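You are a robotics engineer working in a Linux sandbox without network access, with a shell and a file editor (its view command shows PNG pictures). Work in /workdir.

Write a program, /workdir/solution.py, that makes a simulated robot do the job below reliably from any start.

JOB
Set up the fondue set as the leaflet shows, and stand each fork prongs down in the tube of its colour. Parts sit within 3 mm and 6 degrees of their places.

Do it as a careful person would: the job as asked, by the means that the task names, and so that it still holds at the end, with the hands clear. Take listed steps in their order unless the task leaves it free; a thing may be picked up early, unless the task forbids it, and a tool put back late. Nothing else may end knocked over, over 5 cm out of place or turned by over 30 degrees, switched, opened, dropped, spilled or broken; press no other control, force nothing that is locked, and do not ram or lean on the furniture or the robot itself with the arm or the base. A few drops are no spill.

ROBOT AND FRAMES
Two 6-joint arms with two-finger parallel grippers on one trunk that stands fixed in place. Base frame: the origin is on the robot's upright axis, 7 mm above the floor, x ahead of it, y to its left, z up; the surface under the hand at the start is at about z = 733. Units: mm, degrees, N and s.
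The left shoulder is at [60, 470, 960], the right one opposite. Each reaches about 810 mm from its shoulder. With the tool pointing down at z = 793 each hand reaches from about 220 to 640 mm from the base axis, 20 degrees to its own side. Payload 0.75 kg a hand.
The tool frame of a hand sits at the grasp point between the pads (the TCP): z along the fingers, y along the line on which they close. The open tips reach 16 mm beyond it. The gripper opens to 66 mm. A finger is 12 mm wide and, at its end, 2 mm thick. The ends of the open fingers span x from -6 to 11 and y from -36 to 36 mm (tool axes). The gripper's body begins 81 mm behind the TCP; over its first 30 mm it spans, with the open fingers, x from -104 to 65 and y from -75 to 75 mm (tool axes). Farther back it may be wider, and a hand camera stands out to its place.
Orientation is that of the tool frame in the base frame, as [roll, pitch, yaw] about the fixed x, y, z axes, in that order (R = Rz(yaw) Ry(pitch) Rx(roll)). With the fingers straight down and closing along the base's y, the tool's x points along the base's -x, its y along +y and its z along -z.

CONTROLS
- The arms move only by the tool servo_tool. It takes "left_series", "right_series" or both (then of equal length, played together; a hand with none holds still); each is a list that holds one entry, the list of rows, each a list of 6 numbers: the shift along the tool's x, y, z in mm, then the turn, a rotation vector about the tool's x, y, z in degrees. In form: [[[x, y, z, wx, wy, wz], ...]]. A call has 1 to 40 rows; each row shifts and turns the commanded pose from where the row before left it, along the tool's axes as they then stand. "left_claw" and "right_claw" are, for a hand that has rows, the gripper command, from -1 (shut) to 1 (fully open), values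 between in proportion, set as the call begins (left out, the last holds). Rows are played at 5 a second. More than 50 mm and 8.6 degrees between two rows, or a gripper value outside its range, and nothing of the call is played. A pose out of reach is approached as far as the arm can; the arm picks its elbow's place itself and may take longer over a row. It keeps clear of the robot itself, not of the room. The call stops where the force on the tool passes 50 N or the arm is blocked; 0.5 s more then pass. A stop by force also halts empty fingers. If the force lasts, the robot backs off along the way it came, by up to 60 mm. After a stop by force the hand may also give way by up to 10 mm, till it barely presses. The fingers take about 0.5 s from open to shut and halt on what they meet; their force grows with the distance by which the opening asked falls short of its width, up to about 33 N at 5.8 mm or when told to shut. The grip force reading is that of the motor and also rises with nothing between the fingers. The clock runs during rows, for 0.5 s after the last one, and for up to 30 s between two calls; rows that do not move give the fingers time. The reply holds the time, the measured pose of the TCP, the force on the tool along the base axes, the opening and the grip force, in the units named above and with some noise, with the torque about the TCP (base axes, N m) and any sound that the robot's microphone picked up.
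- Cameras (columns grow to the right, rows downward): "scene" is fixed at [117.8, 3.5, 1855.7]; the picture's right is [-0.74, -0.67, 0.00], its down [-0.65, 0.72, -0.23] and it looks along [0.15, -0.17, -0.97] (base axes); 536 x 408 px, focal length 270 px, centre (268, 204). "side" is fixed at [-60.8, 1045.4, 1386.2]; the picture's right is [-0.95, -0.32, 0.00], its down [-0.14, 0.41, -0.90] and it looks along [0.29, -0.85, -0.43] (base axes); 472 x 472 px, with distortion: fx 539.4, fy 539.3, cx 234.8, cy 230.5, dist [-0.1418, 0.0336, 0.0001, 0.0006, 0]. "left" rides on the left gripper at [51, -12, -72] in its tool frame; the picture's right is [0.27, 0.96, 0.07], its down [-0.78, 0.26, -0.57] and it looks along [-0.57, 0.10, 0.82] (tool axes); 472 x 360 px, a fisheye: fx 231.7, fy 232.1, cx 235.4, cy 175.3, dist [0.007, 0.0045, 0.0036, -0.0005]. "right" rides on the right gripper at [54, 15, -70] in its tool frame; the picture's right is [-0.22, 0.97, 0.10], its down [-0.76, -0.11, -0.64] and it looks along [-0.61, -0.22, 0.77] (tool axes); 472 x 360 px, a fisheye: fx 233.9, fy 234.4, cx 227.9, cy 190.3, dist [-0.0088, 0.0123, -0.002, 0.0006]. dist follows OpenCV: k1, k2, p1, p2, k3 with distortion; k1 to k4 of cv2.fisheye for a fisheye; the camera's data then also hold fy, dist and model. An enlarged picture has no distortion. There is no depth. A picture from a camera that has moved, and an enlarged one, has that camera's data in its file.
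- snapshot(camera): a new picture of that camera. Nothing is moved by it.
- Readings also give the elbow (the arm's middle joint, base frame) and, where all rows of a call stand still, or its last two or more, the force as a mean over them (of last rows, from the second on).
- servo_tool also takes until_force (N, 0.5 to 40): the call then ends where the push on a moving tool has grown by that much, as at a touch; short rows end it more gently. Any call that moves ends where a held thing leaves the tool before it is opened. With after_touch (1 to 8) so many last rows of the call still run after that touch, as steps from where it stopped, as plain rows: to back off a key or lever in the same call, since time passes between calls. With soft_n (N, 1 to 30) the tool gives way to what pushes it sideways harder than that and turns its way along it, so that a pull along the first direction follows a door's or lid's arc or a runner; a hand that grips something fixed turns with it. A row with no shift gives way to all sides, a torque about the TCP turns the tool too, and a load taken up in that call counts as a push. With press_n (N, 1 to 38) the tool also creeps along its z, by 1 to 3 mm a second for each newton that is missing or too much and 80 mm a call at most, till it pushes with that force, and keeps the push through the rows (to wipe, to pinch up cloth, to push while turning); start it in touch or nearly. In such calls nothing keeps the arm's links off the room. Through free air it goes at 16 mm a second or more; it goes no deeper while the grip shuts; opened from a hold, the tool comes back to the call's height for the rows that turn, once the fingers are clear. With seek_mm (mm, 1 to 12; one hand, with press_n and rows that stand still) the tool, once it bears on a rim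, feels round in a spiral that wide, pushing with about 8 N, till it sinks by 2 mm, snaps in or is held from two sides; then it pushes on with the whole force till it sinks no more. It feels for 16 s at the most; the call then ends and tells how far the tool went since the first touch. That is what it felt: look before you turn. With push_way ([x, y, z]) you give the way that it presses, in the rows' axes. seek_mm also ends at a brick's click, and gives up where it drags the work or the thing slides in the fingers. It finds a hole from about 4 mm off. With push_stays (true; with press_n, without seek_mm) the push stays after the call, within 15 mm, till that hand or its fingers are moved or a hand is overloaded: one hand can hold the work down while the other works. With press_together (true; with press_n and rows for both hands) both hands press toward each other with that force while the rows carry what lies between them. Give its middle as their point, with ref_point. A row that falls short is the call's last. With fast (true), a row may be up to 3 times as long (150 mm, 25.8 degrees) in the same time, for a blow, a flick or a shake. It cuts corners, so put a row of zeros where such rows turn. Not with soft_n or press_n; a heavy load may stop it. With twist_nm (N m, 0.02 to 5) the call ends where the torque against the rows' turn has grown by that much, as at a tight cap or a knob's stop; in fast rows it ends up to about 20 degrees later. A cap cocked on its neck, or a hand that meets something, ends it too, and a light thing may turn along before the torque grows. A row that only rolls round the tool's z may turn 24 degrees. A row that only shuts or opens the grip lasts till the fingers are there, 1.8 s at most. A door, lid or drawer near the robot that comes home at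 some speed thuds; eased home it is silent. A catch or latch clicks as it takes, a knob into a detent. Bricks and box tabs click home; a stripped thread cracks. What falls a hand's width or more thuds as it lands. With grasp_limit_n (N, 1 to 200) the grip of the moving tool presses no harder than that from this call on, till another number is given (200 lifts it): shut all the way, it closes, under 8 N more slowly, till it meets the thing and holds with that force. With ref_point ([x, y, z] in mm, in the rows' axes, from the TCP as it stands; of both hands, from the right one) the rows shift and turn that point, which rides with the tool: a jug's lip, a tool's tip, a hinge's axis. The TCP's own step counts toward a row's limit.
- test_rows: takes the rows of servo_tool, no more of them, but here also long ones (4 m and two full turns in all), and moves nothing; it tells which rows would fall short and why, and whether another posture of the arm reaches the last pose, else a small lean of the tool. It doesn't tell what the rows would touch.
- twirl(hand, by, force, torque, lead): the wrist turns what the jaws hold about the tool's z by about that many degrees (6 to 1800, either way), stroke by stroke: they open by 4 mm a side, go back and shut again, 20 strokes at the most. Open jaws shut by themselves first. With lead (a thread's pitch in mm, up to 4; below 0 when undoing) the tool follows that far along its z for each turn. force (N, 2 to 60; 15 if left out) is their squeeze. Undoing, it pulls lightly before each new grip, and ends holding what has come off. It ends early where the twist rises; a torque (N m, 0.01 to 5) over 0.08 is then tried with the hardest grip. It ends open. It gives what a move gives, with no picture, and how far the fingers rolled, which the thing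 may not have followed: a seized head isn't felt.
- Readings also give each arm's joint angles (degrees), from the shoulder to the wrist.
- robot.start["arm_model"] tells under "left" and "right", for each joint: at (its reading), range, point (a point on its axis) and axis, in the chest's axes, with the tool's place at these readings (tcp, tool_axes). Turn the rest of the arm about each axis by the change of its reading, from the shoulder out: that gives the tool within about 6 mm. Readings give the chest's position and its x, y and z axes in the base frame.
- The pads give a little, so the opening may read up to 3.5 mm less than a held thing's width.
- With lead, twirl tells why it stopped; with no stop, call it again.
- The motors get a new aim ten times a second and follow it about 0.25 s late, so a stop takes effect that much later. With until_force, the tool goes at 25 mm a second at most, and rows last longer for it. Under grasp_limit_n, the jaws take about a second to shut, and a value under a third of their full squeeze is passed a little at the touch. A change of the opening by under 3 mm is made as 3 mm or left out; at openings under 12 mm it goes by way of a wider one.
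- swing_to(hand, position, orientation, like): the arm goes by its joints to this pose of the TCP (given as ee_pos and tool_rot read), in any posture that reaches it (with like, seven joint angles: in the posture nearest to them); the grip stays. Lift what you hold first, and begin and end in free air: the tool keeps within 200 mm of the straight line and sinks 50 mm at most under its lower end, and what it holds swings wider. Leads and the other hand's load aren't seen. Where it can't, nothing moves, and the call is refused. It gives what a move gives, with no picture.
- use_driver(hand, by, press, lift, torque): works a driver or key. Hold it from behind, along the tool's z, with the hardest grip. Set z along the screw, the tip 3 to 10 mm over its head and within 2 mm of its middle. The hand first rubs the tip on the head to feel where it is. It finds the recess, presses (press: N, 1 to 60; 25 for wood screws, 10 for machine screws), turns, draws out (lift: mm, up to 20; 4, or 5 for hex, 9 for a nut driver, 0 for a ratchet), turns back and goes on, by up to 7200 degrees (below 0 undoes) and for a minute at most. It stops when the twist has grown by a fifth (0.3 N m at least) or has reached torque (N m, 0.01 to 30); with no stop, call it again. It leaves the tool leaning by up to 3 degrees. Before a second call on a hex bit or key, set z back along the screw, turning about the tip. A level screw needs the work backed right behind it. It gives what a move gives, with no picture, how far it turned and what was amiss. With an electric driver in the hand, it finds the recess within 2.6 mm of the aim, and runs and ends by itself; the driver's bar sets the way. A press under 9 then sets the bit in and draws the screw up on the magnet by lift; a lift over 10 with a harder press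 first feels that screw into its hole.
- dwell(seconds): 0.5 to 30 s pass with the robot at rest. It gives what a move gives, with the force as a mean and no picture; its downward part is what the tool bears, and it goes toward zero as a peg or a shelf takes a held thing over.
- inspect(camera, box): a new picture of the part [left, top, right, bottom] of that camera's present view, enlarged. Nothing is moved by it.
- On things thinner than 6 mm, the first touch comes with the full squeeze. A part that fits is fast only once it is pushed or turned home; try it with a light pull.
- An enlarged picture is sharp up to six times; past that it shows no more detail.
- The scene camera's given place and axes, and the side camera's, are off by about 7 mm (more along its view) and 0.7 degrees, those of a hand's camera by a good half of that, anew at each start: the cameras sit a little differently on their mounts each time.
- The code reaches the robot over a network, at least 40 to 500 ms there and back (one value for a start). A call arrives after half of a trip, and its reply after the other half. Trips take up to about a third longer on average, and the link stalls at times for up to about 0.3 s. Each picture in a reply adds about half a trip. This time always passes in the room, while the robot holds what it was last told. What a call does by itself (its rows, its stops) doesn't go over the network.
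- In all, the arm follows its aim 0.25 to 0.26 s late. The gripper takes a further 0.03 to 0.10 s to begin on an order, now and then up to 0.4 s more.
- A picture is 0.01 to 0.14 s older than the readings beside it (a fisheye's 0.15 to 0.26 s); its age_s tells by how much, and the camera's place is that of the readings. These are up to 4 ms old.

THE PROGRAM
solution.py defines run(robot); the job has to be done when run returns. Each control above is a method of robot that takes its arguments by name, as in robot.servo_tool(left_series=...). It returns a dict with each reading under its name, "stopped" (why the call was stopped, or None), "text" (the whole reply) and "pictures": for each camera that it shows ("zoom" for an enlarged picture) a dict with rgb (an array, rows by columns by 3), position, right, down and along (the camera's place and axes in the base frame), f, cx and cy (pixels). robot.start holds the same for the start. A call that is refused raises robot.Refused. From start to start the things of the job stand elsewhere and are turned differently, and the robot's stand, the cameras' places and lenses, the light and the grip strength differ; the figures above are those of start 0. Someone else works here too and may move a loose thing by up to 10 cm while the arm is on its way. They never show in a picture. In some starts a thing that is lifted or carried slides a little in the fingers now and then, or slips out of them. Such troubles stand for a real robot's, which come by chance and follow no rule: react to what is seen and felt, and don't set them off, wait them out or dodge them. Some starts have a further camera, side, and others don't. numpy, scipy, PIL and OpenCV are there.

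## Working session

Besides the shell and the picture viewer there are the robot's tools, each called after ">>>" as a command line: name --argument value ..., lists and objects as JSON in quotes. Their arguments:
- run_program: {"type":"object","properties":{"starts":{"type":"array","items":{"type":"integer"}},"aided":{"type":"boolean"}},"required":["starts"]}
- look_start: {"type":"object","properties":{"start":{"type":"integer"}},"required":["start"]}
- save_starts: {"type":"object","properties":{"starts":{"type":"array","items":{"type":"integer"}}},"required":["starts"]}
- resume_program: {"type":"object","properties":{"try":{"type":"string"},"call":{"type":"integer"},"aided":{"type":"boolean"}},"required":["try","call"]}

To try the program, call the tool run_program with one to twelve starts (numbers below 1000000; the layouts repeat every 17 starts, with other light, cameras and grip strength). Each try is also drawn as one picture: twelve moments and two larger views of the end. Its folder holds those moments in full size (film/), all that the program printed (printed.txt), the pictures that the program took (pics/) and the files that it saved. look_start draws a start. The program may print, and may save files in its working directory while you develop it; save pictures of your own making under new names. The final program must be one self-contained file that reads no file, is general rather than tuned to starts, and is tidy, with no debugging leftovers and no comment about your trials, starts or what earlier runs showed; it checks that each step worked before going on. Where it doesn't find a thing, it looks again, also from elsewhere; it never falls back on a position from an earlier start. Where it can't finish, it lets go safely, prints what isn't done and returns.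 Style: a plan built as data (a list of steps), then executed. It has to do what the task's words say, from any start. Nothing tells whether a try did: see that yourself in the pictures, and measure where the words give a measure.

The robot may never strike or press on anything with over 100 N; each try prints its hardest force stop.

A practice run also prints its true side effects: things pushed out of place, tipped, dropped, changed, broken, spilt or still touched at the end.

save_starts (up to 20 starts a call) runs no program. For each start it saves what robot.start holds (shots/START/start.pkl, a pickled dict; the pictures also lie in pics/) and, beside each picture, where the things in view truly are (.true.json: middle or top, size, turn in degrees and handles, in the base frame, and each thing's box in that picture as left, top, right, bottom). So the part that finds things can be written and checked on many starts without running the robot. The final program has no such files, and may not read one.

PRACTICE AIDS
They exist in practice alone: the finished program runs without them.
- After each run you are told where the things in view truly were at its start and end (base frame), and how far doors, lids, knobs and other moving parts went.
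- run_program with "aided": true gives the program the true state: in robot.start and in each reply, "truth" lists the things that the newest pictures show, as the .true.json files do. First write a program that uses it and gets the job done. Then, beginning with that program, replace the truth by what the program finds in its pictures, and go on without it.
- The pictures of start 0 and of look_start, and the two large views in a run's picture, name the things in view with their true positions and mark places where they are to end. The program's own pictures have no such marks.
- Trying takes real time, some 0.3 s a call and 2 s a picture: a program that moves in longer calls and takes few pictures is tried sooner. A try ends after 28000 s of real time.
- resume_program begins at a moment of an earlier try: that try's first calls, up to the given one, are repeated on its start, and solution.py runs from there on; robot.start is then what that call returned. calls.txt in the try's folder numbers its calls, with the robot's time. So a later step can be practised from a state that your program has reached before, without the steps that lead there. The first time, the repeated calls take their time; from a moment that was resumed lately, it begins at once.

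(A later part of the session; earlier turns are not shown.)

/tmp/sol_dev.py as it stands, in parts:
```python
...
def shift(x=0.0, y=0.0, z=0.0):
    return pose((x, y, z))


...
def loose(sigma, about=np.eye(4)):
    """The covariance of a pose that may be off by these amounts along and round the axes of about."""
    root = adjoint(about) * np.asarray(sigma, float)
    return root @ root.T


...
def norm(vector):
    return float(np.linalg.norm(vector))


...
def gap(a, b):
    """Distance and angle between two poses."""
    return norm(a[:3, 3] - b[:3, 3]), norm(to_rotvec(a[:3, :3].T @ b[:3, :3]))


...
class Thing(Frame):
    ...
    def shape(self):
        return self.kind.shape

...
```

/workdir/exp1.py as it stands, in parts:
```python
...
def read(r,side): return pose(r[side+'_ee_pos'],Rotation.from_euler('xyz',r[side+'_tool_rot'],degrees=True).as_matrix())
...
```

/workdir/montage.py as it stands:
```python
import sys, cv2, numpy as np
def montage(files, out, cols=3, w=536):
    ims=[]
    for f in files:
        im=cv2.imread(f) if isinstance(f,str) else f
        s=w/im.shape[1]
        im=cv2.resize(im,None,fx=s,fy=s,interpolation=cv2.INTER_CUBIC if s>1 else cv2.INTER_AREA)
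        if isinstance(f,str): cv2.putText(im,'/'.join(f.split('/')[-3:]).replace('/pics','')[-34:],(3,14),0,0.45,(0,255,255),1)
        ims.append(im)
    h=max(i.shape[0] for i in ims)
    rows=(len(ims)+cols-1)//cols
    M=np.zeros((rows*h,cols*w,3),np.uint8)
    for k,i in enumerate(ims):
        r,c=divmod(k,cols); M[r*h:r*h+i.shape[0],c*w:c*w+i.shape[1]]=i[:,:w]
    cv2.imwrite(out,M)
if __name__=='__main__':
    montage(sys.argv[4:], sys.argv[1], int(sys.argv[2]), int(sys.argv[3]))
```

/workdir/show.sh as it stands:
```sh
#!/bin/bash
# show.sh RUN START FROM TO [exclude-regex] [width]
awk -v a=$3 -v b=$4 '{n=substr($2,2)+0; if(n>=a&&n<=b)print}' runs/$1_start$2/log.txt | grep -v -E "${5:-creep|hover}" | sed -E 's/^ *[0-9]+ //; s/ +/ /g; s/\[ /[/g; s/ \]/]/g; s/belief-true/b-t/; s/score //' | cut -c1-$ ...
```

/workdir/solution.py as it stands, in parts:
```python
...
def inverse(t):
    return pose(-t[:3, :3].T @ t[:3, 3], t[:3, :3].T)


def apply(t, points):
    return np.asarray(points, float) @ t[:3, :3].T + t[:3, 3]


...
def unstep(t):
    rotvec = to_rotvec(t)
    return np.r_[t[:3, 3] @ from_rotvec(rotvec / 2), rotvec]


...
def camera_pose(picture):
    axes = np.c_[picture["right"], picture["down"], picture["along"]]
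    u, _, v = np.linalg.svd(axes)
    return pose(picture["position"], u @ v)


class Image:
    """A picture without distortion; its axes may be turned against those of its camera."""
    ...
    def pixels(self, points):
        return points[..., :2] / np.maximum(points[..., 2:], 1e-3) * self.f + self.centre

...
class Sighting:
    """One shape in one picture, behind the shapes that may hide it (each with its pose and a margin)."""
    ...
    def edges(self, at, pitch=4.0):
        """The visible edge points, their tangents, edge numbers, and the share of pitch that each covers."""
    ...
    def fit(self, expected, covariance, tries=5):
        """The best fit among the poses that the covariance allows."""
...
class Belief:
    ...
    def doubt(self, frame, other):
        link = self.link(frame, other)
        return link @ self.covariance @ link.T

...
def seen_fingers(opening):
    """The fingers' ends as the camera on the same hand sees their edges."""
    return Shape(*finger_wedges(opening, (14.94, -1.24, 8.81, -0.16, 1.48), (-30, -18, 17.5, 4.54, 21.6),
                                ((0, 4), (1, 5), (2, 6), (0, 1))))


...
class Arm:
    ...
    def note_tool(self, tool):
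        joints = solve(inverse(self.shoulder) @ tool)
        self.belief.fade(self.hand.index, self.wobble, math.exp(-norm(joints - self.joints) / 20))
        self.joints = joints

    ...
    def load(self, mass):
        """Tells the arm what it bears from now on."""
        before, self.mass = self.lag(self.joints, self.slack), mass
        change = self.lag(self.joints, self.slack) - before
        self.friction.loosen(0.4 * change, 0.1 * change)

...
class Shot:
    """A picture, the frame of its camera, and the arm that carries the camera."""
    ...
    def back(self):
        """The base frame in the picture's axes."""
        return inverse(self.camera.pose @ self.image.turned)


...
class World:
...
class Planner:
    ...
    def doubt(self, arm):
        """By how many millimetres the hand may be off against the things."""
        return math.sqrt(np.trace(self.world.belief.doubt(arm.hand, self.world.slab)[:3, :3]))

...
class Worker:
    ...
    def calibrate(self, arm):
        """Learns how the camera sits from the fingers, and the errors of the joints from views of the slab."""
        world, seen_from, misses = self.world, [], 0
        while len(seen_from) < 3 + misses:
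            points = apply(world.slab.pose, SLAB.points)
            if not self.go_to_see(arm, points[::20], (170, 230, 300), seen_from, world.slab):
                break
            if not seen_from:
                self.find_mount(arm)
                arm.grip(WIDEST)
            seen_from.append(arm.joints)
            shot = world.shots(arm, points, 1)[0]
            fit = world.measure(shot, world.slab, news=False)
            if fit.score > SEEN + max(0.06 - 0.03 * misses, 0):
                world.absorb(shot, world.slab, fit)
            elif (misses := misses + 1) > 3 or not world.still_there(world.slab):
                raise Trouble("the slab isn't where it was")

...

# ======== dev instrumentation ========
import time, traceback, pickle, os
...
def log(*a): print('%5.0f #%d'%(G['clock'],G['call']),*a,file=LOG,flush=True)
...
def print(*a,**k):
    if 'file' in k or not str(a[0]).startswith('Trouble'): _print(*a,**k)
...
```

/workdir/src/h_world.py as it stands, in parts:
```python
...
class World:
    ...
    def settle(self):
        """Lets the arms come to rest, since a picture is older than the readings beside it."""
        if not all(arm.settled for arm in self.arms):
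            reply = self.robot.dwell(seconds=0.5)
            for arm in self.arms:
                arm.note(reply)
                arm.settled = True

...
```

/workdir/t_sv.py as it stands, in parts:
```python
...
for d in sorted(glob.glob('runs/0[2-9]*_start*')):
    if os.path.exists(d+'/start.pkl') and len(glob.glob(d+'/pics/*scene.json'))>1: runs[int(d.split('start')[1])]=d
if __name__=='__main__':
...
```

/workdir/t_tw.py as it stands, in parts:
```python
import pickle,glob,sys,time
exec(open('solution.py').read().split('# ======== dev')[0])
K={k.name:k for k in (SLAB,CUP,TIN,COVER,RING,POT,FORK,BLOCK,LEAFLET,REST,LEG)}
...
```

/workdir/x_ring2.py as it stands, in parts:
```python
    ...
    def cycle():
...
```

```bash
cd /workdir && grep -h -A9 "^def chroma\|^def likeness" src/*.py; ./show.sh 055 105 0 86 "creep|hover|straight|travel|grip" 190; ./show.sh 055 105 132 370 "creep|hover|straight|travel|survey|slab|pic|SHIFT" 110 | awk '!(/tilt/ && !/DONE/ && (n++%3))' | head -50; ls runs/055_start105/pics | sort -n | grep zoom.png | sed -n 12,32p | tr '\n' ' '
```

```text
def chroma(tones):
    return np.stack([tones[..., 0] - tones[..., 1], (tones[..., 0] + tones[..., 1]) / 2 - tones[..., 2]], -1)


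def likeness(tones, grey, colour):
    """From 0 to 1, how much more these tones resemble a colour than the other colours, wood or grey."""
    references = np.array([COLOURS[colour], *(v for k, v in COLOURS.items() if k != colour), (0.18, 0.4), (0, 0)])
    distances = ((chroma(tones - grey)[..., None, :] - references) ** 2).sum(-1)
    shares = np.exp((distances.min(-1, keepdims=True) - distances) / 0.06)
    return shares[..., 0] / shares.sum(-1)
#14 find slab (array([533.1, -94.3, 742.]), 0, 'true [0. 0. 43.5] yaw 0 tilt 0 b-t [0. 0. 0.]')
#14 find leaflet (array([783.7, -54.2, 859.2]), 1, '')
#14 find caquelon (array([466.3, -316.7, 755.2]), 0, 'true [32. 212. 33.5] yaw 23 tilt 0 b-t [0. 1.2 -0.1]')
#14 find iron ring (array([536.7, 237.8, 742.2]), 0, 'true [22.4 -331.3 14.5] yaw 112 tilt 0 b-t [3.2 -0.7 0.3]')
#14 find wooden rest (array([533.3, 234.8, 733.5]), 0, '')
#14 find leg block (array([269.7, -340.4, 740.6]), 0, '')
#14 find burner cover (array([319.7, 79.1, 736.4]), 0, 'true [229.2 -151.2 7.5] yaw -163 tilt 0 b-t [1.4 1. 0.3]')
#14 find burner cup (array([289.7, -80.9, 736.2]), 0, 'true [252.1 -14.8 10.5] yaw 2 tilt 0 b-t [1.3 1.7 0.7]')
#14 find fuel tin (array([278.6, -185. , 747.4]), 0, 'true [256.8 105.6 13.5] yaw 71 tilt 0 b-t [0.5 1.6 0.7]')
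#14 find red fork (array([311.5, 304.6, 733.2]), 90, 'true [251. -375.4 5.5] yaw -89 tilt 90 b-t [3.3 -0.2 -0.2]')
#14 find yellow fork (array([343.9, 292.4, 733.4]), 90, 'true [218. -377.1 5.5] yaw 88 tilt 90 b-t [2.9 -0.3 -0.1]')
#14 find green fork (array([399.2, 304.2, 733.3]), 90, 'true [164.1 -378.9 5.5] yaw -94 tilt 90 b-t [2.8 -1.2 -0.1]')
#14 find blue fork (array([241.3, 272.2, 733.4]), 90, 'true [319.8 -351.7 5.5] yaw 90 tilt 90 b-t [2.7 0.4 0.2]')
#14 survey 
#24 TROUBLE the right camera doesn't show the fingers
#39 survey slab 0.70/3079, leaf 0.66/1711, caqu 0.69/1324, ring 0.84/1120, rest 0.68/667, bloc 0.68/525, cove 0.82/783, cup 0.80/649, tin 0.76/450, red 0.71/537, yell 0.61/552, gree 0.64/555
#49 TROUBLE the right camera doesn't show the fingers
#64 survey slab 0.70/3079, leaf 0.67/1711, caqu 0.68/1324, ring 0.84/1120, rest 0.68/667, bloc 0.68/525, cove 0.82/783, cup 0.80/649, tin 0.76/450, red 0.71/537, yell 0.60/552, gree 0.64/555
#74 mount [-3.2 -0.9 1.5 0.4 -0.4 1.4]
#77 pic 3 slab 0.57 len 2438 d [-6.1 -1.8 27.6 -3.6 -3.9 -2.4] 
#80 pic 4 slab 0.58 len 2550 d [9.2 -5.6 -4.2 0.2 -0.4 0.6] 
#84 pic 5 slab 0.58 len 2652 d [-4.8 2.8 -3.6 0.4 0.4 -0.4] 
#84 calib right off [0.3 -1.8 1.8 -5. -1.7 -1.6] base [-6.7 12.5 -2. 0.3 0.4 0.] cam [-2.8 -1.9 2.4 -0.2 -0.8 1.3] sd [0.2 0.2 0.2 0.1 0.1 0.1]
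#132 grip 0 -> 11.0 32.8
#136 burner cup tilt 1.8 true [254.2 -15.7 56.5] yaw 2 tilt 0 b-t [-4.6 -0. 4.8]
#147 sink [0.6 2.1 3.1]
#148 grip 22.8 -> 23.0 0.0
#152 MOVE burner cup right cost 3.7 grasp 52 final real 352
#155 burner cup tilt 0.4 true [248.1 -14. 10.5] yaw 22 tilt 0 b-t [-6.5 -2.8 3.]
#167 sink [0.7 -0.3 -0.1]
#168 grip 0 -> 2.5 32.9
#177 burner cup tilt 9.2 true [-44.8 -24.4 61.5] yaw -14 tilt 9 b-t [-4.1 0.1 -2.2]
#191 burner cup tilt 0.6 true [-44.9 -21.4 38.5] yaw -15 tilt 0 b-t [-5. -3.3 1.5]
#200 sink [1. 1.7 8.6]
#204 entered False 8.7 1.3
#211 burner cup tilt 1.0 true [-47.8 -23.5 38.5] yaw -15 tilt 0 b-t [-4.2 0.2 -2.1]
#219 sink [2.9 1.3 7.4]
#223 burner cup tilt 1.1 true [-49.8 -24.6 34.5] yaw -16 tilt 1 b-t [-4.8 -2.8 0.6]
#223 entered False 7.6 2.8
#235 sink [2.5 1.6 6.8]
#237 burner cup tilt 2.1 true [-49.8 -24.6 34.5] yaw -16 tilt 1 b-t [-4.1 0. -2.4]
#239 entered False 7.8 2.4
#245 burner cup tilt 0.8 true [-46.8 -23.5 38.5] yaw -16 tilt 0 b-t [-4.2 -2.2 0.4]
#251 sink [2.8 1.1 6.4]
#255 entered False 6.9 3.1
#258 burner cup tilt 1.5 true [-47.8 -23.5 39.5] yaw -16 tilt 1 b-t [-3.7 0. -2.]
#265 sink [2.2 1.5 5.2]
#269 burner cup tilt 0.9 true [-50.8 -24.7 33.5] yaw -16 tilt 2 b-t [-3.2 -0.7 -1.]
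#269 entered False 4.7 2.2
#284 sink [2.6 0.6 4.7]
#286 burner cup tilt 1.6 true [-50.7 -26.7 33.5] yaw -16 tilt 1 b-t [-2.5 0.2 -1.4]
#288 entered True 4.3 1.6
#296 sink [1.9 -0.3 2.5]
#300 burner cup tilt 1.3 true [-51.7 -25.7 32.5] yaw -16 tilt 2 b-t [-2.6 0.4 -1.3]
#308 sink [2.2 -0.3 2.1]
#316 sink [2.2 0.9 4.2]
#318 burner cup tilt 1.9 true [-51.7 -26.7 33.5] yaw -16 tilt 2 b-t [-2. 0. -1.5]
#321 grip 14.3 -> 14.2 0.0
#325 burner cup tilt 4.5 true [-52.8 -24.8 27.5] yaw -16 tilt 0 b-t [-3.5 -0.1 -2.7]
#325 DONE burner cup error 1.48 [-4.1 1. -0.6 1. 3.5 -0.8] true [-52.8 -24.8 27.5] yaw -16 tilt 0 b-t [-2.7 0.
#342 DONE burner cup error 0.46 [-0.5 1.3 -0.2 0.8 -0.4 -0.3] true [-52.8 -24.8 27.5] yaw -16 tilt 0 b-t [0.4 
#355 MOVE fuel tin right cost 3.3 grasp 8 final real 654
#362 fuel tin tilt 0.1 true [256.8 105.6 13.5] yaw 71 tilt 0 b-t [-0.4 -4.4 3.2]
#365 sink [0.3 0.1 -0.2]
#366 grip 0 -> 0.0 25.9
#367 grip 66.0 -> 65.9 0.0
#367 TROUBLE the fingers didn't close on the fuel tin
020_zoom.png 024_zoom.png 027_zoom.png 034_zoom.png 035_zoom.png 036_zoom.png 037_zoom.png 038_zoom.png 039_zoom.png 040_zoom.png 041_zoom.png 042_zoom.png 043_zoom.png 044_zoom.png 049_zoom.png 053_zoom.png 057_zoom.png 063_zoom.png 064_zoom.png 065_zoom.png 066_zoom.png 
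```

```bash
cd /workdir && sed -n 15,26p runs/055_start105/calls.txt | cut -c1-110; grep -h " mount \| calib " runs/05[345]_*/log.txt | sed -E 's/ +/ /g; s/ sd.*//' | awk '/mount/{m=$0; sub(/.*mount/,"",m)} /calib right/{sub(/.*right/,"",$0); print m,$0}' | cut -c1-120 | head -14; python montage.py /tmp/m.png 4 390 runs/055_start105/pics/0{20,24,27}_zoom.png runs/055_start105/o00{3,4,5}.jpg runs/055_start105/o01{0,1}.jpg
```

```text
15 39.1 s servo_tool
16 40.9 s servo_tool
17 42.0 s dwell
18 42.1 s inspect
19 44.9 s servo_tool
20 46.0 s dwell
21 46.1 s inspect
22 48.7 s servo_tool
23 49.8 s dwell
24 49.9 s inspect
25 55.9 s servo_tool
26 56.7 s swing_to
 [ 3.4 -1.3 -0.9 0.4 -0.4 0.1]  off [-0.8 -0.3 0.5 2.6 1.9 1. ] base [ 0.4 1.5 -0.1 -0.1 0.1 -0. ] cam [ 3.1 -1.2 -1. 0.
 [-0.2 4.5 0.6 0.2 0.1 -0.2]  off [ 1.1 -0.5 0.4 -4.4 -2.1 0.7] base [-11.7 3.7 -0.4 0. 0.4 0. ] cam [-0.5 4.5 0.6 0.3 0
 [-1.3 1.4 5.2 0.3 0.1 -0. ]  off [-0.9 -0.2 0.1 3.2 -2.6 -5. ] base [-1.2 -1. -0.7 0. 0.2 -0. ] cam [-1.4 1. 5.4 -0. 0.
 [-1.2 2.1 -5.6 0.2 -0.1 -0.1]  off [ 1. 0.3 -0. -3.6 -0.9 1.6] base [-4.9 -2.4 -0.3 -0.2 -0.1 0. ] cam [-0.8 2.2 -5.5 0
 [-0.5 -1.6 -2.8 0.4 0.4 0.1]  off [ 1.3 0.4 0.5 -3.8 1.3 -2. ] base [ 1.5 6. -0.3 -0.1 -0.2 0. ] cam [-0.5 -1.8 -2.7 0.
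 [-0.3 -2.7 -7.1 0.2 -0.2 0.1]  off [-0.7 0.2 -0.1 3.2 0.8 0.9] base [ 3.6 -5.4 -0.8 0.1 0. -0. ] cam [-0.2 -2.9 -6.9 0.
 [ -0.3 -3.4 -10.9 0.2 -0.4 -0.1]  off [-0.8 -0.1 -0.2 3.6 0.2 -0.5] base [-0.2 -0.7 -0.8 0.1 0.1 -0. ] cam [ -0.1 -3.4 
 [-3.5 1.1 -0.3 -0.5 -0.2 -0.3]  off [ 0. -0.2 0.1 0.5 -0.2 0.2] base [ 2.2 6.4 0.2 -0.1 0.1 -0. ] cam [-3.5 1.2 -0.3 -0
 [ 3.3 4.9 5.3 0.3 -0.4 0.2]  off [ 1. 0. 0. -3.6 -1.9 3.6] base [-6.7 2.1 -0.7 -0.1 -0.1 0. ] cam [ 3.5 4.7 5.6 0.2 -0.
 [-1.3 -0.1 3.3 -0.1 0.1 -0.1]  off [ 0.6 0.1 0.3 -1.1 3.1 0.1] base [10.4 -2.7 -0.6 -0.1 -0. 0. ] cam [-1.2 -0.1 3.3 -0
 [ 1.1 -3.9 1.5 0.3 0.2 -0.3]  off [-0.2 0.2 0.1 0.1 -0.6 -1.4] base [-6.6 -1. 0.1 -0.1 -0. -0. ] cam [ 1.3 -4. 1.9 0.3 
 [-3.5 0.6 1.1 -0. -0.5 0. ]  off [-0.4 -0.2 -0.2 2.9 3. -0.9] base [ 5.7 1.9 -0.8 0.1 0.3 -0. ] cam [-3.9 0.7 1.2 0.1 -
 [-0.3 -2.7 -7.1 0.2 -0.2 0.1]  off [-0.8 0.2 -0.3 3.2 0.9 1. ] base [ 3. -4.7 -0.8 0.1 0. -0. ] cam [-0.2 -3. -6.9 -0. 
 [ -0.8 1.4 -10.2 0.5 -0.5 0.1]  off [ 0.5 0.1 -0.4 -1.7 -0.2 -1.4] base [-7. 4.2 -0.5 -0. 0.1 0. ] cam [ -0.6 1.6 -10.2
```

View /tmp/m.png

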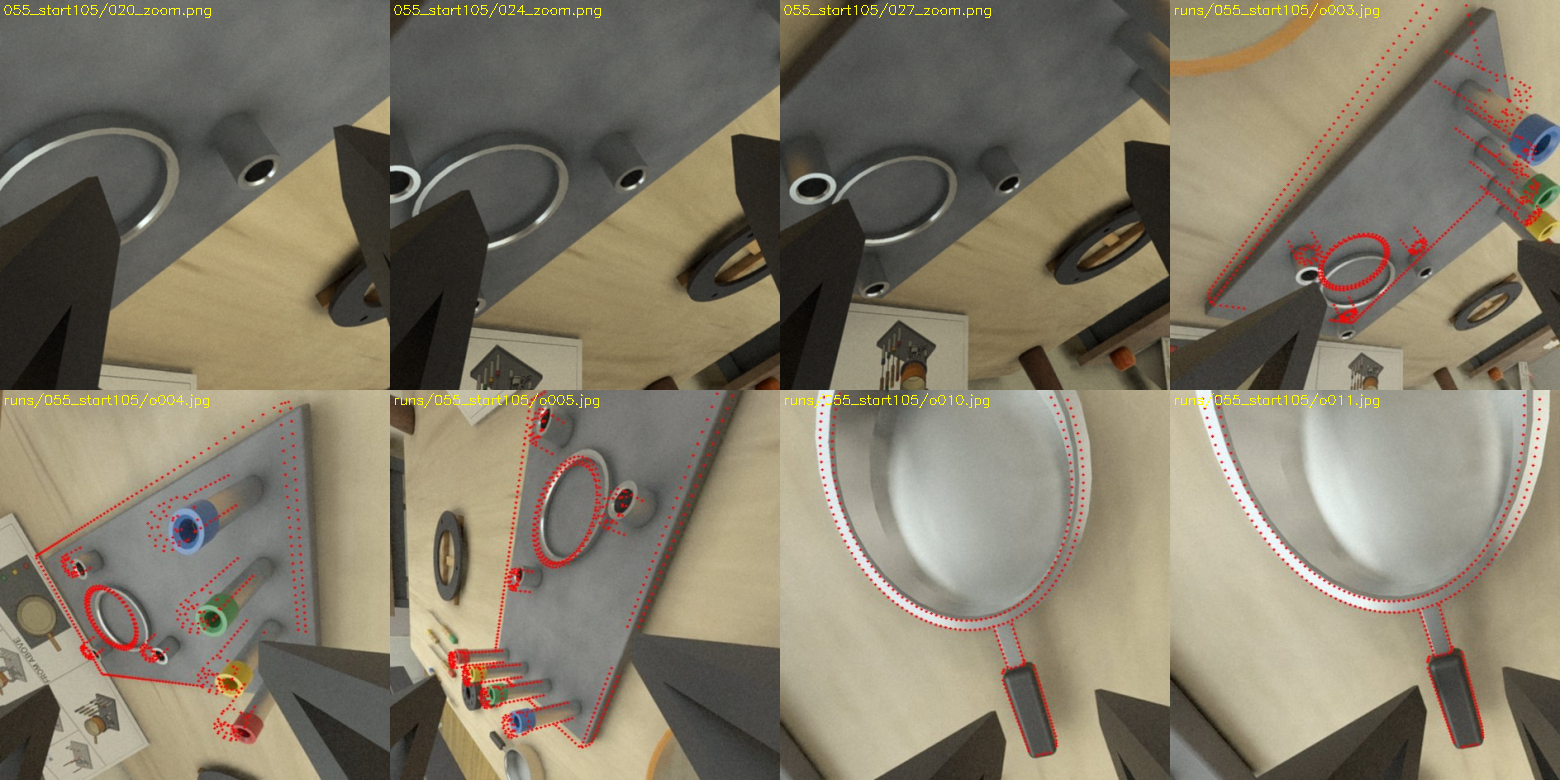

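```bash
cd /workdir && cat > t_m2.py <<'E'
import pickle,glob,sys,json,time
exec(open('solution.py').read().split('# ======== dev')[0])
np.set_printoptions(precision=1,suppress=True,linewidth=200)
from PIL import Image as PI
class R: pass
def finger_shots(d):
    r=R(); r.start=pickle.load(open(d+'/start.pkl','rb')); w=World(r); out=[]
    L=open(d+'/log.txt').read().split('\n'); calls=[l.split()[-1] for l in open(d+'/calls.txt')]
    zs=sorted(glob.glob(d+'/pics/*_zoom.json'),key=lambda f:int(f.split('/')[-1].split('_')[0]))
    ins=[i+1 for i,c in enumerate(calls) if c=='inspect']
    for l in L:
        t=l.split()
        if len(t)>5 and t[2]=='grip' and t[3] in('30','42','54') and int(t[1][1:])+2 in ins:
            f=zs[ins.index(int(t[1][1:])+2)]; p=json.load(open(f)); p['rgb']=np.array(PI.open(f[:-4]+'png').convert('RGB')); out.append([p,float(t[5]),None])
        for s in('right','left'):
            if 'calib '+s in l or 'the %s camera'%s in l or ("slab isn't" in l and s==('left' if any(o[2]=='done' for o in out) else 'right')):
                for o in out: o[2]=o[2] or s
        if 'MOVE ' in l: break
    return w,out
if __name__=='__main__':
    w,out=finger_shots(sys.argv[1]); k=0
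    for p,op,side in out[:9]:
        arm=[a for a in w.arms if a.side==side][0]; arm.note_tool(camera_pose(p)@inverse(arm.camera.nominal)); sh=Shot(Image(p),arm.camera,arm)
        sg=Sighting(sh.image,seen_fingers(op)); ex=sh.back@arm.hand.pose; cov=w.belief.doubt(arm.hand,arm.camera); s=''
        im=np.ascontiguousarray((255*(p['rgb'][...,::-1]/255.)**.6).astype('u1'))
        for c,n,col in((1,16,(0,0,255)),(6,40,(0,255,0))):
            f=sg.fit(ex,c*cov,n); s+=' %.2f len %d %s |'%(f.score,f.length,unstep(ex@inverse(f.at)))
            for u in sh.image.pixels(apply(f.at,sg.edges(f.at,6)[0])): cv2.circle(im,tuple(np.round(u).astype(int).tolist()),1,col,-1)
        for u in sh.image.pixels(apply(ex,sg.edges(ex,6)[0])): cv2.circle(im,tuple(np.round(u).astype(int).tolist()),1,(255,0,0),-1)
        cv2.imwrite('/tmp/f%d.png'%k,im); k+=1; print(side,op,s)
E
python t_m2.py runs/055_start105; python montage.py /tmp/m.png 3 480 /tmp/f{0,1,2,6,7,8}.png
```

```text
right 30.0  0.42 len 91 [-5.  -2.5  4.9 -0.3 -0.4  1. ] | 0.69 len 75 [-7.1 -3.1 10.  -0.2  0.5 -0.3] |
right 42.0  0.38 len 109 [-3.6 -1.   1.2  0.2 -0.5  1.6] | 0.41 len 109 [-2.3  4.7  1.3  0.1 -2.2  1.2] |
right 54.0  0.34 len 142 [-3.5  1.1 -4.3  0.1 -0.3 -0.4] | 0.43 len 69 [-5.8 -0.6 18.6  2.2  1.8 -2. ] |
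right 30.0  0.44 len 66 [-6.2 -3.9 14.  -0.2  0.4  0.6] | 0.70 len 75 [-6.9 -3.1 10.1 -0.2  0.4 -0.2] |
right 42.0  0.38 len 106 [-4.2 -1.2  2.1  0.2 -0.3  1.5] | 0.40 len 69 [-6.2 -2.2 14.9  0.7  0.9 -1.5] |
right 54.0  0.35 len 143 [-3.5  1.7 -4.6  0.4 -0.2 -0.4] | 0.43 len 72 [-3.5  0.6 17.6  2.   0.2 -1.8] |
right 30.0  0.42 len 91 [-5.5 -1.8  4.5  0.1 -0.   1. ] | 0.70 len 75 [-7.  -3.1 10.1 -0.2  0.5 -0.3] |
right 42.0  0.37 len 110 [-4.2 -0.5  0.8  0.5 -0.1  1.7] | 0.43 len 105 [-1.   3.   2.9 -0.2 -2.9  1.8] |
right 54.0  0.40 len 120 [-3.2 -0.9  1.5  0.4 -0.4  1.4] | 0.40 len 122 [-2.4 -1.4  1.4  0.  -0.9  1.5] |
```

View /tmp/m.png

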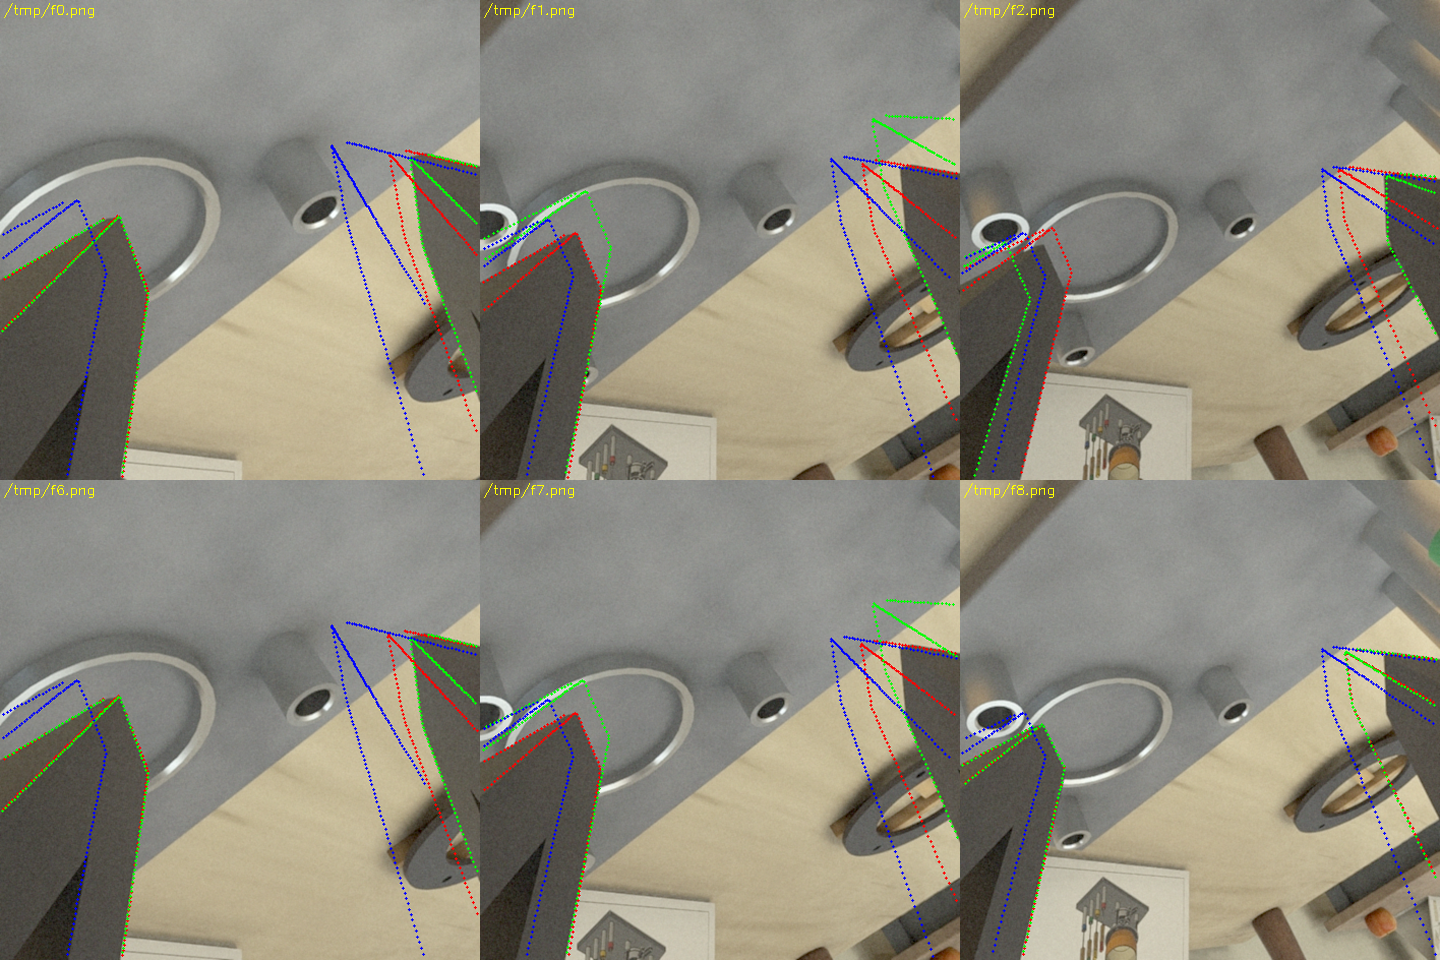

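```bash
cd /workdir && cat > t_m3.py <<'E'
from t_m2 import *
for d in sys.argv[1:]:
    w,out=finger_shots(d); logged=[l.split('mount')[1].strip() for l in open(d+'/log.txt') if ' mount ' in l]
    for i,(tr,lg) in enumerate(((out[:3],logged[0]),(out[-3:],logged[-1]))):
        arm=w.arms[i]; t=time.time()
        sightings=[Sighting(Image(p),seen_fingers(op)) for p,op,_ in tr]
        expected,doubt=inverse(arm.camera.local),w.belief.doubt(arm.hand,arm.camera)
        layer=loose((4,4,1,.4,.4,.4),arm.camera.local)
        starts=[s.fit(shift(z=z)@expected,layer,2).at for z,s in zip(np.arange(-18,18.1,1.5),itertools.cycle(sightings))]
        allf=[[s.settle(st,expected,doubt,3.5) for s in sightings] for st in starts]
        sc=[np.mean([f.score for f in fs]) for fs in allf]; fits=allf[int(np.argmax(sc))]
        fit=min(fits,key=lambda f:sum(gap(f.at,o.at)[0] for o in fits))
        near=[max(gap(f.at,fit.at)[0] for f in fs)<1.5 for fs in allf]
        m=unstep(expected@inverse(fit.at)); dl=m-np.array(lg.strip('[]').split(),float)
        print(d[5:].replace('_start','/'),arm.side[0],'%.2f'%max(sc),'hits',sum(near),'2nd %.2f'%max([s for s,fs in zip(sc,allf) if min(gap(f.at,fit.at)[0] for f in fs)>1.5]+[0]),'spread %.1f'%max(gap(f.at,fit.at)[0] for f in fits),'diff %.1f'%norm(dl[:3]),m[:3] if norm(dl[:3])>1 else '','%.0fs'%(time.time()-t),flush=True)
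E
ls -d runs/05[45]_* | xargs -P2 -n11 timeout 560 python t_m3.py | sort | paste - - | cut -c1-170
```

```text
Traceback (most recent call last):
  File "/workdir/t_m3.py", line 3, in <module>
    w,out=finger_shots(d); logged=[l.split('mount')[1].strip() for l in open(d+'/log.txt') if ' mount ' in l]
          ~~~~~~~~~~~~^^^
  File "/workdir/t_m2.py", line 8, in finger_shots
    L=open(d+'/log.txt').read().split('\n'); calls=[l.split()[-1] for l in open(d+'/calls.txt')]
                                                                           ~~~~^^^^^^^^^^^^^^^^
FileNotFoundError: [Errno 2] No such file or directory: 'runs/054_start94/calls.txt'
Traceback (most recent call last):
  File "/workdir/t_m3.py", line 3, in <module>
    w,out=finger_shots(d); logged=[l.split('mount')[1].strip() for l in open(d+'/log.txt') if ' mount ' in l]
          ~~~~~~~~~~~~^^^
  File "/workdir/t_m2.py", line 8, in finger_shots
    L=open(d+'/log.txt').read().split('\n'); calls=[l.split()[-1] for l in open(d+'/calls.txt')]
                                                                           ~~~~^^^^^^^^^^^^^^^^
FileNotFoundError: [Errno 2] No such file or directory: 'runs/054_start75/calls.txt'
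```

```bash
cd /workdir && ls -d runs/05[35]_* | OMP_NUM_THREADS=1 xargs -P2 -n11 timeout 560 python t_m3.py | sort | paste - - | cut -c1-170
```

```text
053/70 l 0.74 hits 9 2nd 0.53 spread 0.1 diff 0.0  3s	053/70 r 0.73 hits 8 2nd 0.62 spread 0.1 diff 0.0  3s
053/71 l 0.77 hits 8 2nd 0.60 spread 0.1 diff 0.1  3s	053/71 r 0.70 hits 11 2nd 0.59 spread 0.1 diff 0.0  4s
053/72 l 0.81 hits 10 2nd 0.61 spread 0.1 diff 0.0  3s	053/72 r 0.84 hits 11 2nd 0.63 spread 0.1 diff 0.1  3s
053/73 l 0.79 hits 9 2nd 0.61 spread 0.1 diff 0.0  3s	053/73 r 0.70 hits 10 2nd 0.58 spread 0.1 diff 0.1  3s
053/74 l 0.76 hits 9 2nd 0.64 spread 0.1 diff 0.1  4s	053/74 r 0.78 hits 11 2nd 0.65 spread 0.6 diff 0.0  4s
053/75 l 0.65 hits 9 2nd 0.59 spread 0.1 diff 0.0  3s	053/75 r 0.76 hits 12 2nd 0.68 spread 0.1 diff 0.0  3s
053/76 l 0.74 hits 14 2nd 0.62 spread 0.1 diff 0.1  3s	053/76 r 0.74 hits 10 2nd 0.61 spread 0.1 diff 0.2  3s
053/77 l 0.78 hits 11 2nd 0.64 spread 0.5 diff 0.1  4s	053/77 r 0.81 hits 9 2nd 0.61 spread 0.5 diff 0.0  3s
053/78 l 0.70 hits 9 2nd 0.62 spread 0.5 diff 0.1  4s	053/78 r 0.76 hits 7 2nd 0.58 spread 0.4 diff 0.0  4s
053/79 l 0.71 hits 8 2nd 0.63 spread 0.1 diff 0.1  3s	053/79 r 0.64 hits 9 2nd 0.58 spread 0.1 diff 0.0  4s
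053/80 l 0.76 hits 12 2nd 0.58 spread 0.4 diff 0.0  4s	053/80 r 0.85 hits 10 2nd 0.57 spread 0.4 diff 0.1  4s
053/81 l 0.85 hits 11 2nd 0.68 spread 0.3 diff 0.1  3s	053/81 r 0.75 hits 9 2nd 0.59 spread 0.2 diff 0.1  3s
055/100 l 0.65 hits 7 2nd 0.59 spread 0.5 diff 0.0  3s	055/100 r 0.74 hits 12 2nd 0.63 spread 0.4 diff 0.1  3s
055/101 l 0.75 hits 10 2nd 0.62 spread 0.1 diff 0.1  3s	055/101 r 0.67 hits 9 2nd 0.54 spread 0.1 diff 0.1  3s
055/105 l 0.83 hits 13 2nd 0.71 spread 0.7 diff 0.0  3s	055/105 r 0.69 hits 6 2nd 0.45 spread 0.1 diff 9.3 [-6.1 -2.9 10.1] 3s
055/107 l 0.72 hits 12 2nd 0.59 spread 0.1 diff 0.0  3s	055/107 r 0.65 hits 10 2nd 0.57 spread 0.1 diff 0.0  3s
055/109 l 0.75 hits 11 2nd 0.67 spread 0.4 diff 0.1  3s	055/109 r 0.72 hits 12 2nd 0.64 spread 0.1 diff 0.1  3s
055/95 l 0.64 hits 11 2nd 0.54 spread 0.5 diff 0.0  4s	055/95 r 0.63 hits 11 2nd 0.53 spread 0.7 diff 0.1  3s
055/96 l 0.68 hits 11 2nd 0.62 spread 0.1 diff 0.1  4s	055/96 r 0.67 hits 10 2nd 0.61 spread 0.1 diff 0.1  3s
055/97 l 0.80 hits 12 2nd 0.65 spread 0.1 diff 0.0  4s	055/97 r 0.64 hits 9 2nd 0.45 spread 0.1 diff 0.1  4s
055/98 l 0.76 hits 8 2nd 0.64 spread 0.1 diff 0.0  3s	055/98 r 0.78 hits 11 2nd 0.67 spread 0.1 diff 0.1  3s
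055/99 l 0.73 hits 8 2nd 0.64 spread 0.1 diff 0.0  4s	055/99 r 0.78 hits 10 2nd 0.66 spread 0.1 diff 0.0  5s
```

```bash
cd /workdir && grep -c "COLOUR .* True" runs/05[345]_*/log.txt | grep -v ":0"; grep -h -E "find (green|blue|red)" runs/054_start89/log.txt runs/055_start98/log.txt | sed -E 's/ +/ /g; s/array//' | cut -c1-130 | awk 'NR<6||NR%5==0'; grep -h "COLOUR green True" runs/055_start98/log.txt | head -2;  ./show.sh 055 98 708 730 "creep|hover|straight|travel|survey" 130; ls runs/055_start98/s0* | head -2; grep -A28 "def candidates" src/f_top.py
```

```text
runs/053_start74/log.txt:24
runs/054_start84/log.txt:3
runs/054_start91/log.txt:4
runs/054_start93/log.txt:3
runs/055_start98/log.txt:1
 5 #15 find red fork (([428.2, 156.9, 734.5]), 90, 'true [-311.1 -211.4 5.5] yaw 3 tilt 90 belief-true [-3. 0.3 0.6]')
 5 #15 find green fork (([369. , 150.8, 734.4]), 90, 'true [-282.2 -264.3 5.5] yaw 9 tilt 90 belief-true [-3.8 0.4 0.5]')
 5 #15 find blue fork (([468.7, 183.8, 734.3]), 90, 'true [-350.2 -183.4 5.5] yaw 2 tilt 90 belief-true [-3.4 0.6 0.3]')
 1126 #705 find green fork (([425.6, 226.4, 735.8]), 90, 'true [-369.4 -248.1 5.5] yaw 12 tilt 90 belief-true [-3.7 1.1 -0.5]')
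 6 #12 find red fork (([525.5, 260.8, 733.1]), 90, 'true [-355.5 -157.1 6.5] yaw -168 tilt 90 belief-true [-1. -0.9 -1. ]')
 1216 #726 COLOUR green True 0.00 score 0.44 10 [2.9 4.3] top
#711 MOVE green fork left cost 4.3 grasp 15 [380.7 60.8 737.9] real 1541
#714 pic 194 green fork 0.00 len 192 d [0. -0.9 -0. -0.1 0. 0.1] MISS
#714 green fork tilt 90.0 true [-369.7 -187.2 6.5] yaw -177 tilt 90 b-t [54.1 -17.4 -1.8]
#715 pic 195 green fork 0.00 len 192 d [-0.1 -0.6 -0.1 -0.1 0. 0.1] MISS
#715 green fork tilt 90.0 true [-369.7 -187.2 6.5] yaw -177 tilt 90 b-t [54.1 -17.4 -1.8]
#715 TROUBLE the green fork isn't where it was
#726 COLOUR green True 0.00 0.44 10 [2.9 4.3] top
#726 find green fork (array([508. , 284.5, 737.8]), 90, 'true [-369.7 -187.2 6.5] yaw -177 tilt 90 b-t [-1.1 -0.7 -2.]')
#726 MOVE green fork left cost 4.7 grasp 16 [380.7 85.8 737.9] real 1571
#729 pic 197 green fork 0.54 len 226 d [0.4 0.3 1.3 0.3 0. -0.] 
#729 green fork tilt 90.0 true [-369.7 -187.2 6.5] yaw -177 tilt 90 b-t [-0.3 -0.8 -1.7]
runs/055_start98/s007.jpg
runs/055_start98/s025.jpg
    def candidates(self, table, shape, anchor, rest, yaws, weights, count):
        """The best poses on the table (given in the picture's axes), with a weight for each place of the anchor."""
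        points, tangents = self.template(shape, rest)
        levels = np.round(points[:, 2] / 7)
        groups = [(levels == n, self.level_maps(table, points[levels == n, 2].mean())) for n in np.unique(levels)]
        anchor = apply(rest, anchor)
        best, best_yaw = np.zeros(weights.shape, np.float32), np.zeros(weights.shape)
        for yaw in yaws:
            spin = (DOWNWARD @ turn(2, yaw))[:3, :3]
            pixels, normals = (points - anchor) @ spin[:2].T, tangents @ spin[[1, 0]].T * [-1, 1]
            response = sum(match_edges(maps, pixels[g], normals[g], 0, self.size) * np.float32(g.mean())
                           for g, maps in groups)
            best_yaw[response > best] = yaw
            best = np.maximum(best, response)
        return [flat(*self.cells[peak], best_yaw[peak]) @ shift(*-anchor[:2]) @ rest
                for peak, value in peaks(best * weights, count, 5) if value > 0.1]


def chroma(tones):
    return np.stack([tones[..., 0] - tones[..., 1], (tones[..., 0] + tones[..., 1]) / 2 - tones[..., 2]], -1)


def likeness(tones, grey, colour):
    """From 0 to 1, how much more these tones resemble a colour than the other colours, wood or grey."""
    references = np.array([COLOURS[colour], *(v for k, v in COLOURS.items() if k != colour), (0.18, 0.4), (0, 0)])
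    distances = ((chroma(tones - grey)[..., None, :] - references) ** 2).sum(-1)
    shares = np.exp((distances.min(-1, keepdims=True) - distances) / 0.06)
    return shares[..., 0] / shares.sum(-1)
```

```bash
cd /workdir && for r in 053_start74 054_start84 054_start91 054_start93; do grep -E "COLOUR .* True|find (green|blue|red|yellow)|DONE .* fork" runs/$r/log.txt | sed -E 's/ +/ /g; s/array//' | awk '$2!="#15"&&$2!="#12"&&$2!="#14"' | cut -c1-120 | head -7; echo; done
```

```text
 117 #66 COLOUR green True 0.00 score 0.59 10 [1.4 4. ] top
 117 #66 COLOUR green True 0.00 score 0.59 10 [1.4 4. ] top
 117 #66 COLOUR green True 0.00 score 0.60 10 [1.4 3.9] top
 117 #66 find green fork (([305.5, 308.2, 741.2]), 90, 'true [-378.9 -197.3 6.5] yaw 176 tilt 90 belief-true [21.5 -0.1 
 210 #118 COLOUR green True 0.00 score 0.59 10 [1.3 4. ] top
 210 #118 COLOUR green True 0.00 score 0.59 10 [1.3 4. ] top
 210 #118 COLOUR green True 0.00 score 0.60 10 [1.3 3.9] top

 103 #62 COLOUR blue True 0.00 score 0.61 10 [1.7 2.6] top
 103 #62 COLOUR blue True 0.00 score 0.61 10 [1.7 2.6] top
 103 #62 COLOUR blue True 0.00 score 0.60 10 [1.5 2.5] top
 103 #62 find blue fork (([319.4, 212.3, 744.5]), 90, 'true [-243.7 -321. 6.5] yaw -169 tilt 90 belief-true [-1. -1.2 -1
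 1060 #685 DONE blue fork error 0.09 [ -0.2 -0.9 -0.7 1.2 -1.8 -102.6] true [109. 65.9 119.5] yaw -104 tilt 2 belief-tru
 1208 #777 DONE green fork error 0.10 [-0.1 -0.5 0.5 2.1 0.2 11.7] true [113.3 16.8 119.5] yaw 14 tilt 2 belief-true [-0
 1358 #881 DONE yellow fork error 0.20 [ 1.2 -1.3 -0.4 -3.5 -3.2 -106.2] true [113.1 -17.9 119.5] yaw -107 tilt 4 belief

 119 #62 COLOUR red True 0.04 score 0.64 10 [2.9 5.5] top
 119 #62 COLOUR red True 0.04 score 0.64 10 [2.9 5.5] top
 119 #62 COLOUR red True 0.04 score 0.65 10 [2.8 5.6] top
 119 #62 find red fork (([339.9, 314.5, 741.4]), 90, 'true [-356. -166.9 6.5] yaw 177 tilt 90 belief-true [-1.3 0.6 -2.7
 1311 #725 DONE blue fork error 0.11 [ -0.4 -0.3 -0.1 1.4 -2. -101.5] true [108. 67.3 119.5] yaw -104 tilt 2 belief-true
 1470 #817 COLOUR green True 0.00 score 0.59 10 [2.6 5.2] hand
 1487 #821 DONE green fork error 0.35 [ -7.7 -4.2 -1.1 -0.6 1.5 -122.5] true [108.7 23.9 119.5] yaw -120 tilt 2 belief-t

 124 #63 COLOUR blue True 0.00 score 0.59 10 [2.1 4.5] top
 124 #63 COLOUR blue True 0.00 score 0.59 10 [2.1 4.5] top
 124 #63 COLOUR blue True 0.00 score 0.59 10 [2.1 4.5] top
 124 #63 find blue fork (([271. , 320.8, 742.1]), 90, 'true [-410.9 -235.3 6.5] yaw -179 tilt 90 belief-true [-3.2 1.7 -
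 1298 #735 DONE blue fork error 0.16 [ 1.1 0. 1.3 -1.9 -2.5 -29.1] true [109.8 68.9 120.5] yaw -27 tilt 3 belief-true [-
 1455 #827 DONE green fork error 0.11 [ -0.2 0.8 -0.7 -2.1 -0.2 -13.4] true [112.3 25.4 119.5] yaw -13 tilt 2 belief-tru
 1617 #922 DONE yellow fork error 0.07 [-0.2 -1.7 -0.5 0.9 -0. 2.7] true [111.9 -25.8 120.5] yaw 2 tilt 1 belief-true [-
```

```bash
cd /workdir && grep -E "green" runs/053_start74/log.txt | grep -v -E "survey|COLOUR" | sed -E 's/ +/ /g; s/array//' | cut -c1-150 | sed -n '1,3p;9,16p'; ls runs/053_start74/s0*; python - <<'E'
import cv2,glob
f=sorted(glob.glob('runs/053_start74/s0*'))[1]; im=cv2.imread(f); print(im.shape); cv2.imwrite('/tmp/m.png',cv2.resize(im,None,fx=900/im.shape[1],fy=900/im.shape[1],interpolation=cv2.INTER_AREA))
E
```

```text
 6 #14 find green fork (([300.6, 311.4, 738.2]), 90, 'true [-378.9 -197.3 6.5] yaw 176 tilt 90 belief-true [21.6 -0. -1.2]')
 117 #66 find green fork (([305.5, 308.2, 741.2]), 90, 'true [-378.9 -197.3 6.5] yaw 176 tilt 90 belief-true [21.5 -0.1 -2.2]')
 210 #118 find green fork (([305.7, 308. , 742.1]), 90, 'true [-378.9 -197.3 6.5] yaw 176 tilt 90 belief-true [21.5 0. -1.9]')
 914 #540 find green fork (([305.2, 333.4, 741.9]), 90, 'true [-379. -198.3 6.5] yaw 176 tilt 90 belief-true [-3.7 2.1 -2. ]')
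 1454 #859 MOVE green fork left cost 5.2 grasp 16 [296.1 121.6 741.5] real 1562
 1470 #862 pic 218 green fork score 0.59 len 250 d [ 0.7 -0.1 2.6 -0.3 -0. 0. ] 
 1470 #862 green fork tilt 90.1 true [-379. -198.3 6.5] yaw 176 tilt 90 belief-true [-1.8 1.7 -1.9]
 1476 #867 pic 219 green fork score 0.77 len 105 d [ 0.3 0.4 0.2 -0. -0.1 -0. ] 
 1476 #867 pic 220 green fork score 0.70 len 131 d [-0. -0. 0.1 -0. -0. -0. ] 
 1476 #867 green fork tilt 90.1 true [-379. -198.3 6.5] yaw 176 tilt 90 belief-true [-1.7 1.6 -1.8]
 1490 #877 pic 221 green fork score 1.03 len 40 d [ 0.4 -0.1 0.2 -0.1 -0. -0.4] 
runs/053_start74/s007.jpg
runs/053_start74/s017.jpg
runs/053_start74/s038.jpg
runs/053_start74/s055.jpg
runs/053_start74/s076.jpg
runs/053_start74/s099.jpg
(1340, 1050, 3)
```

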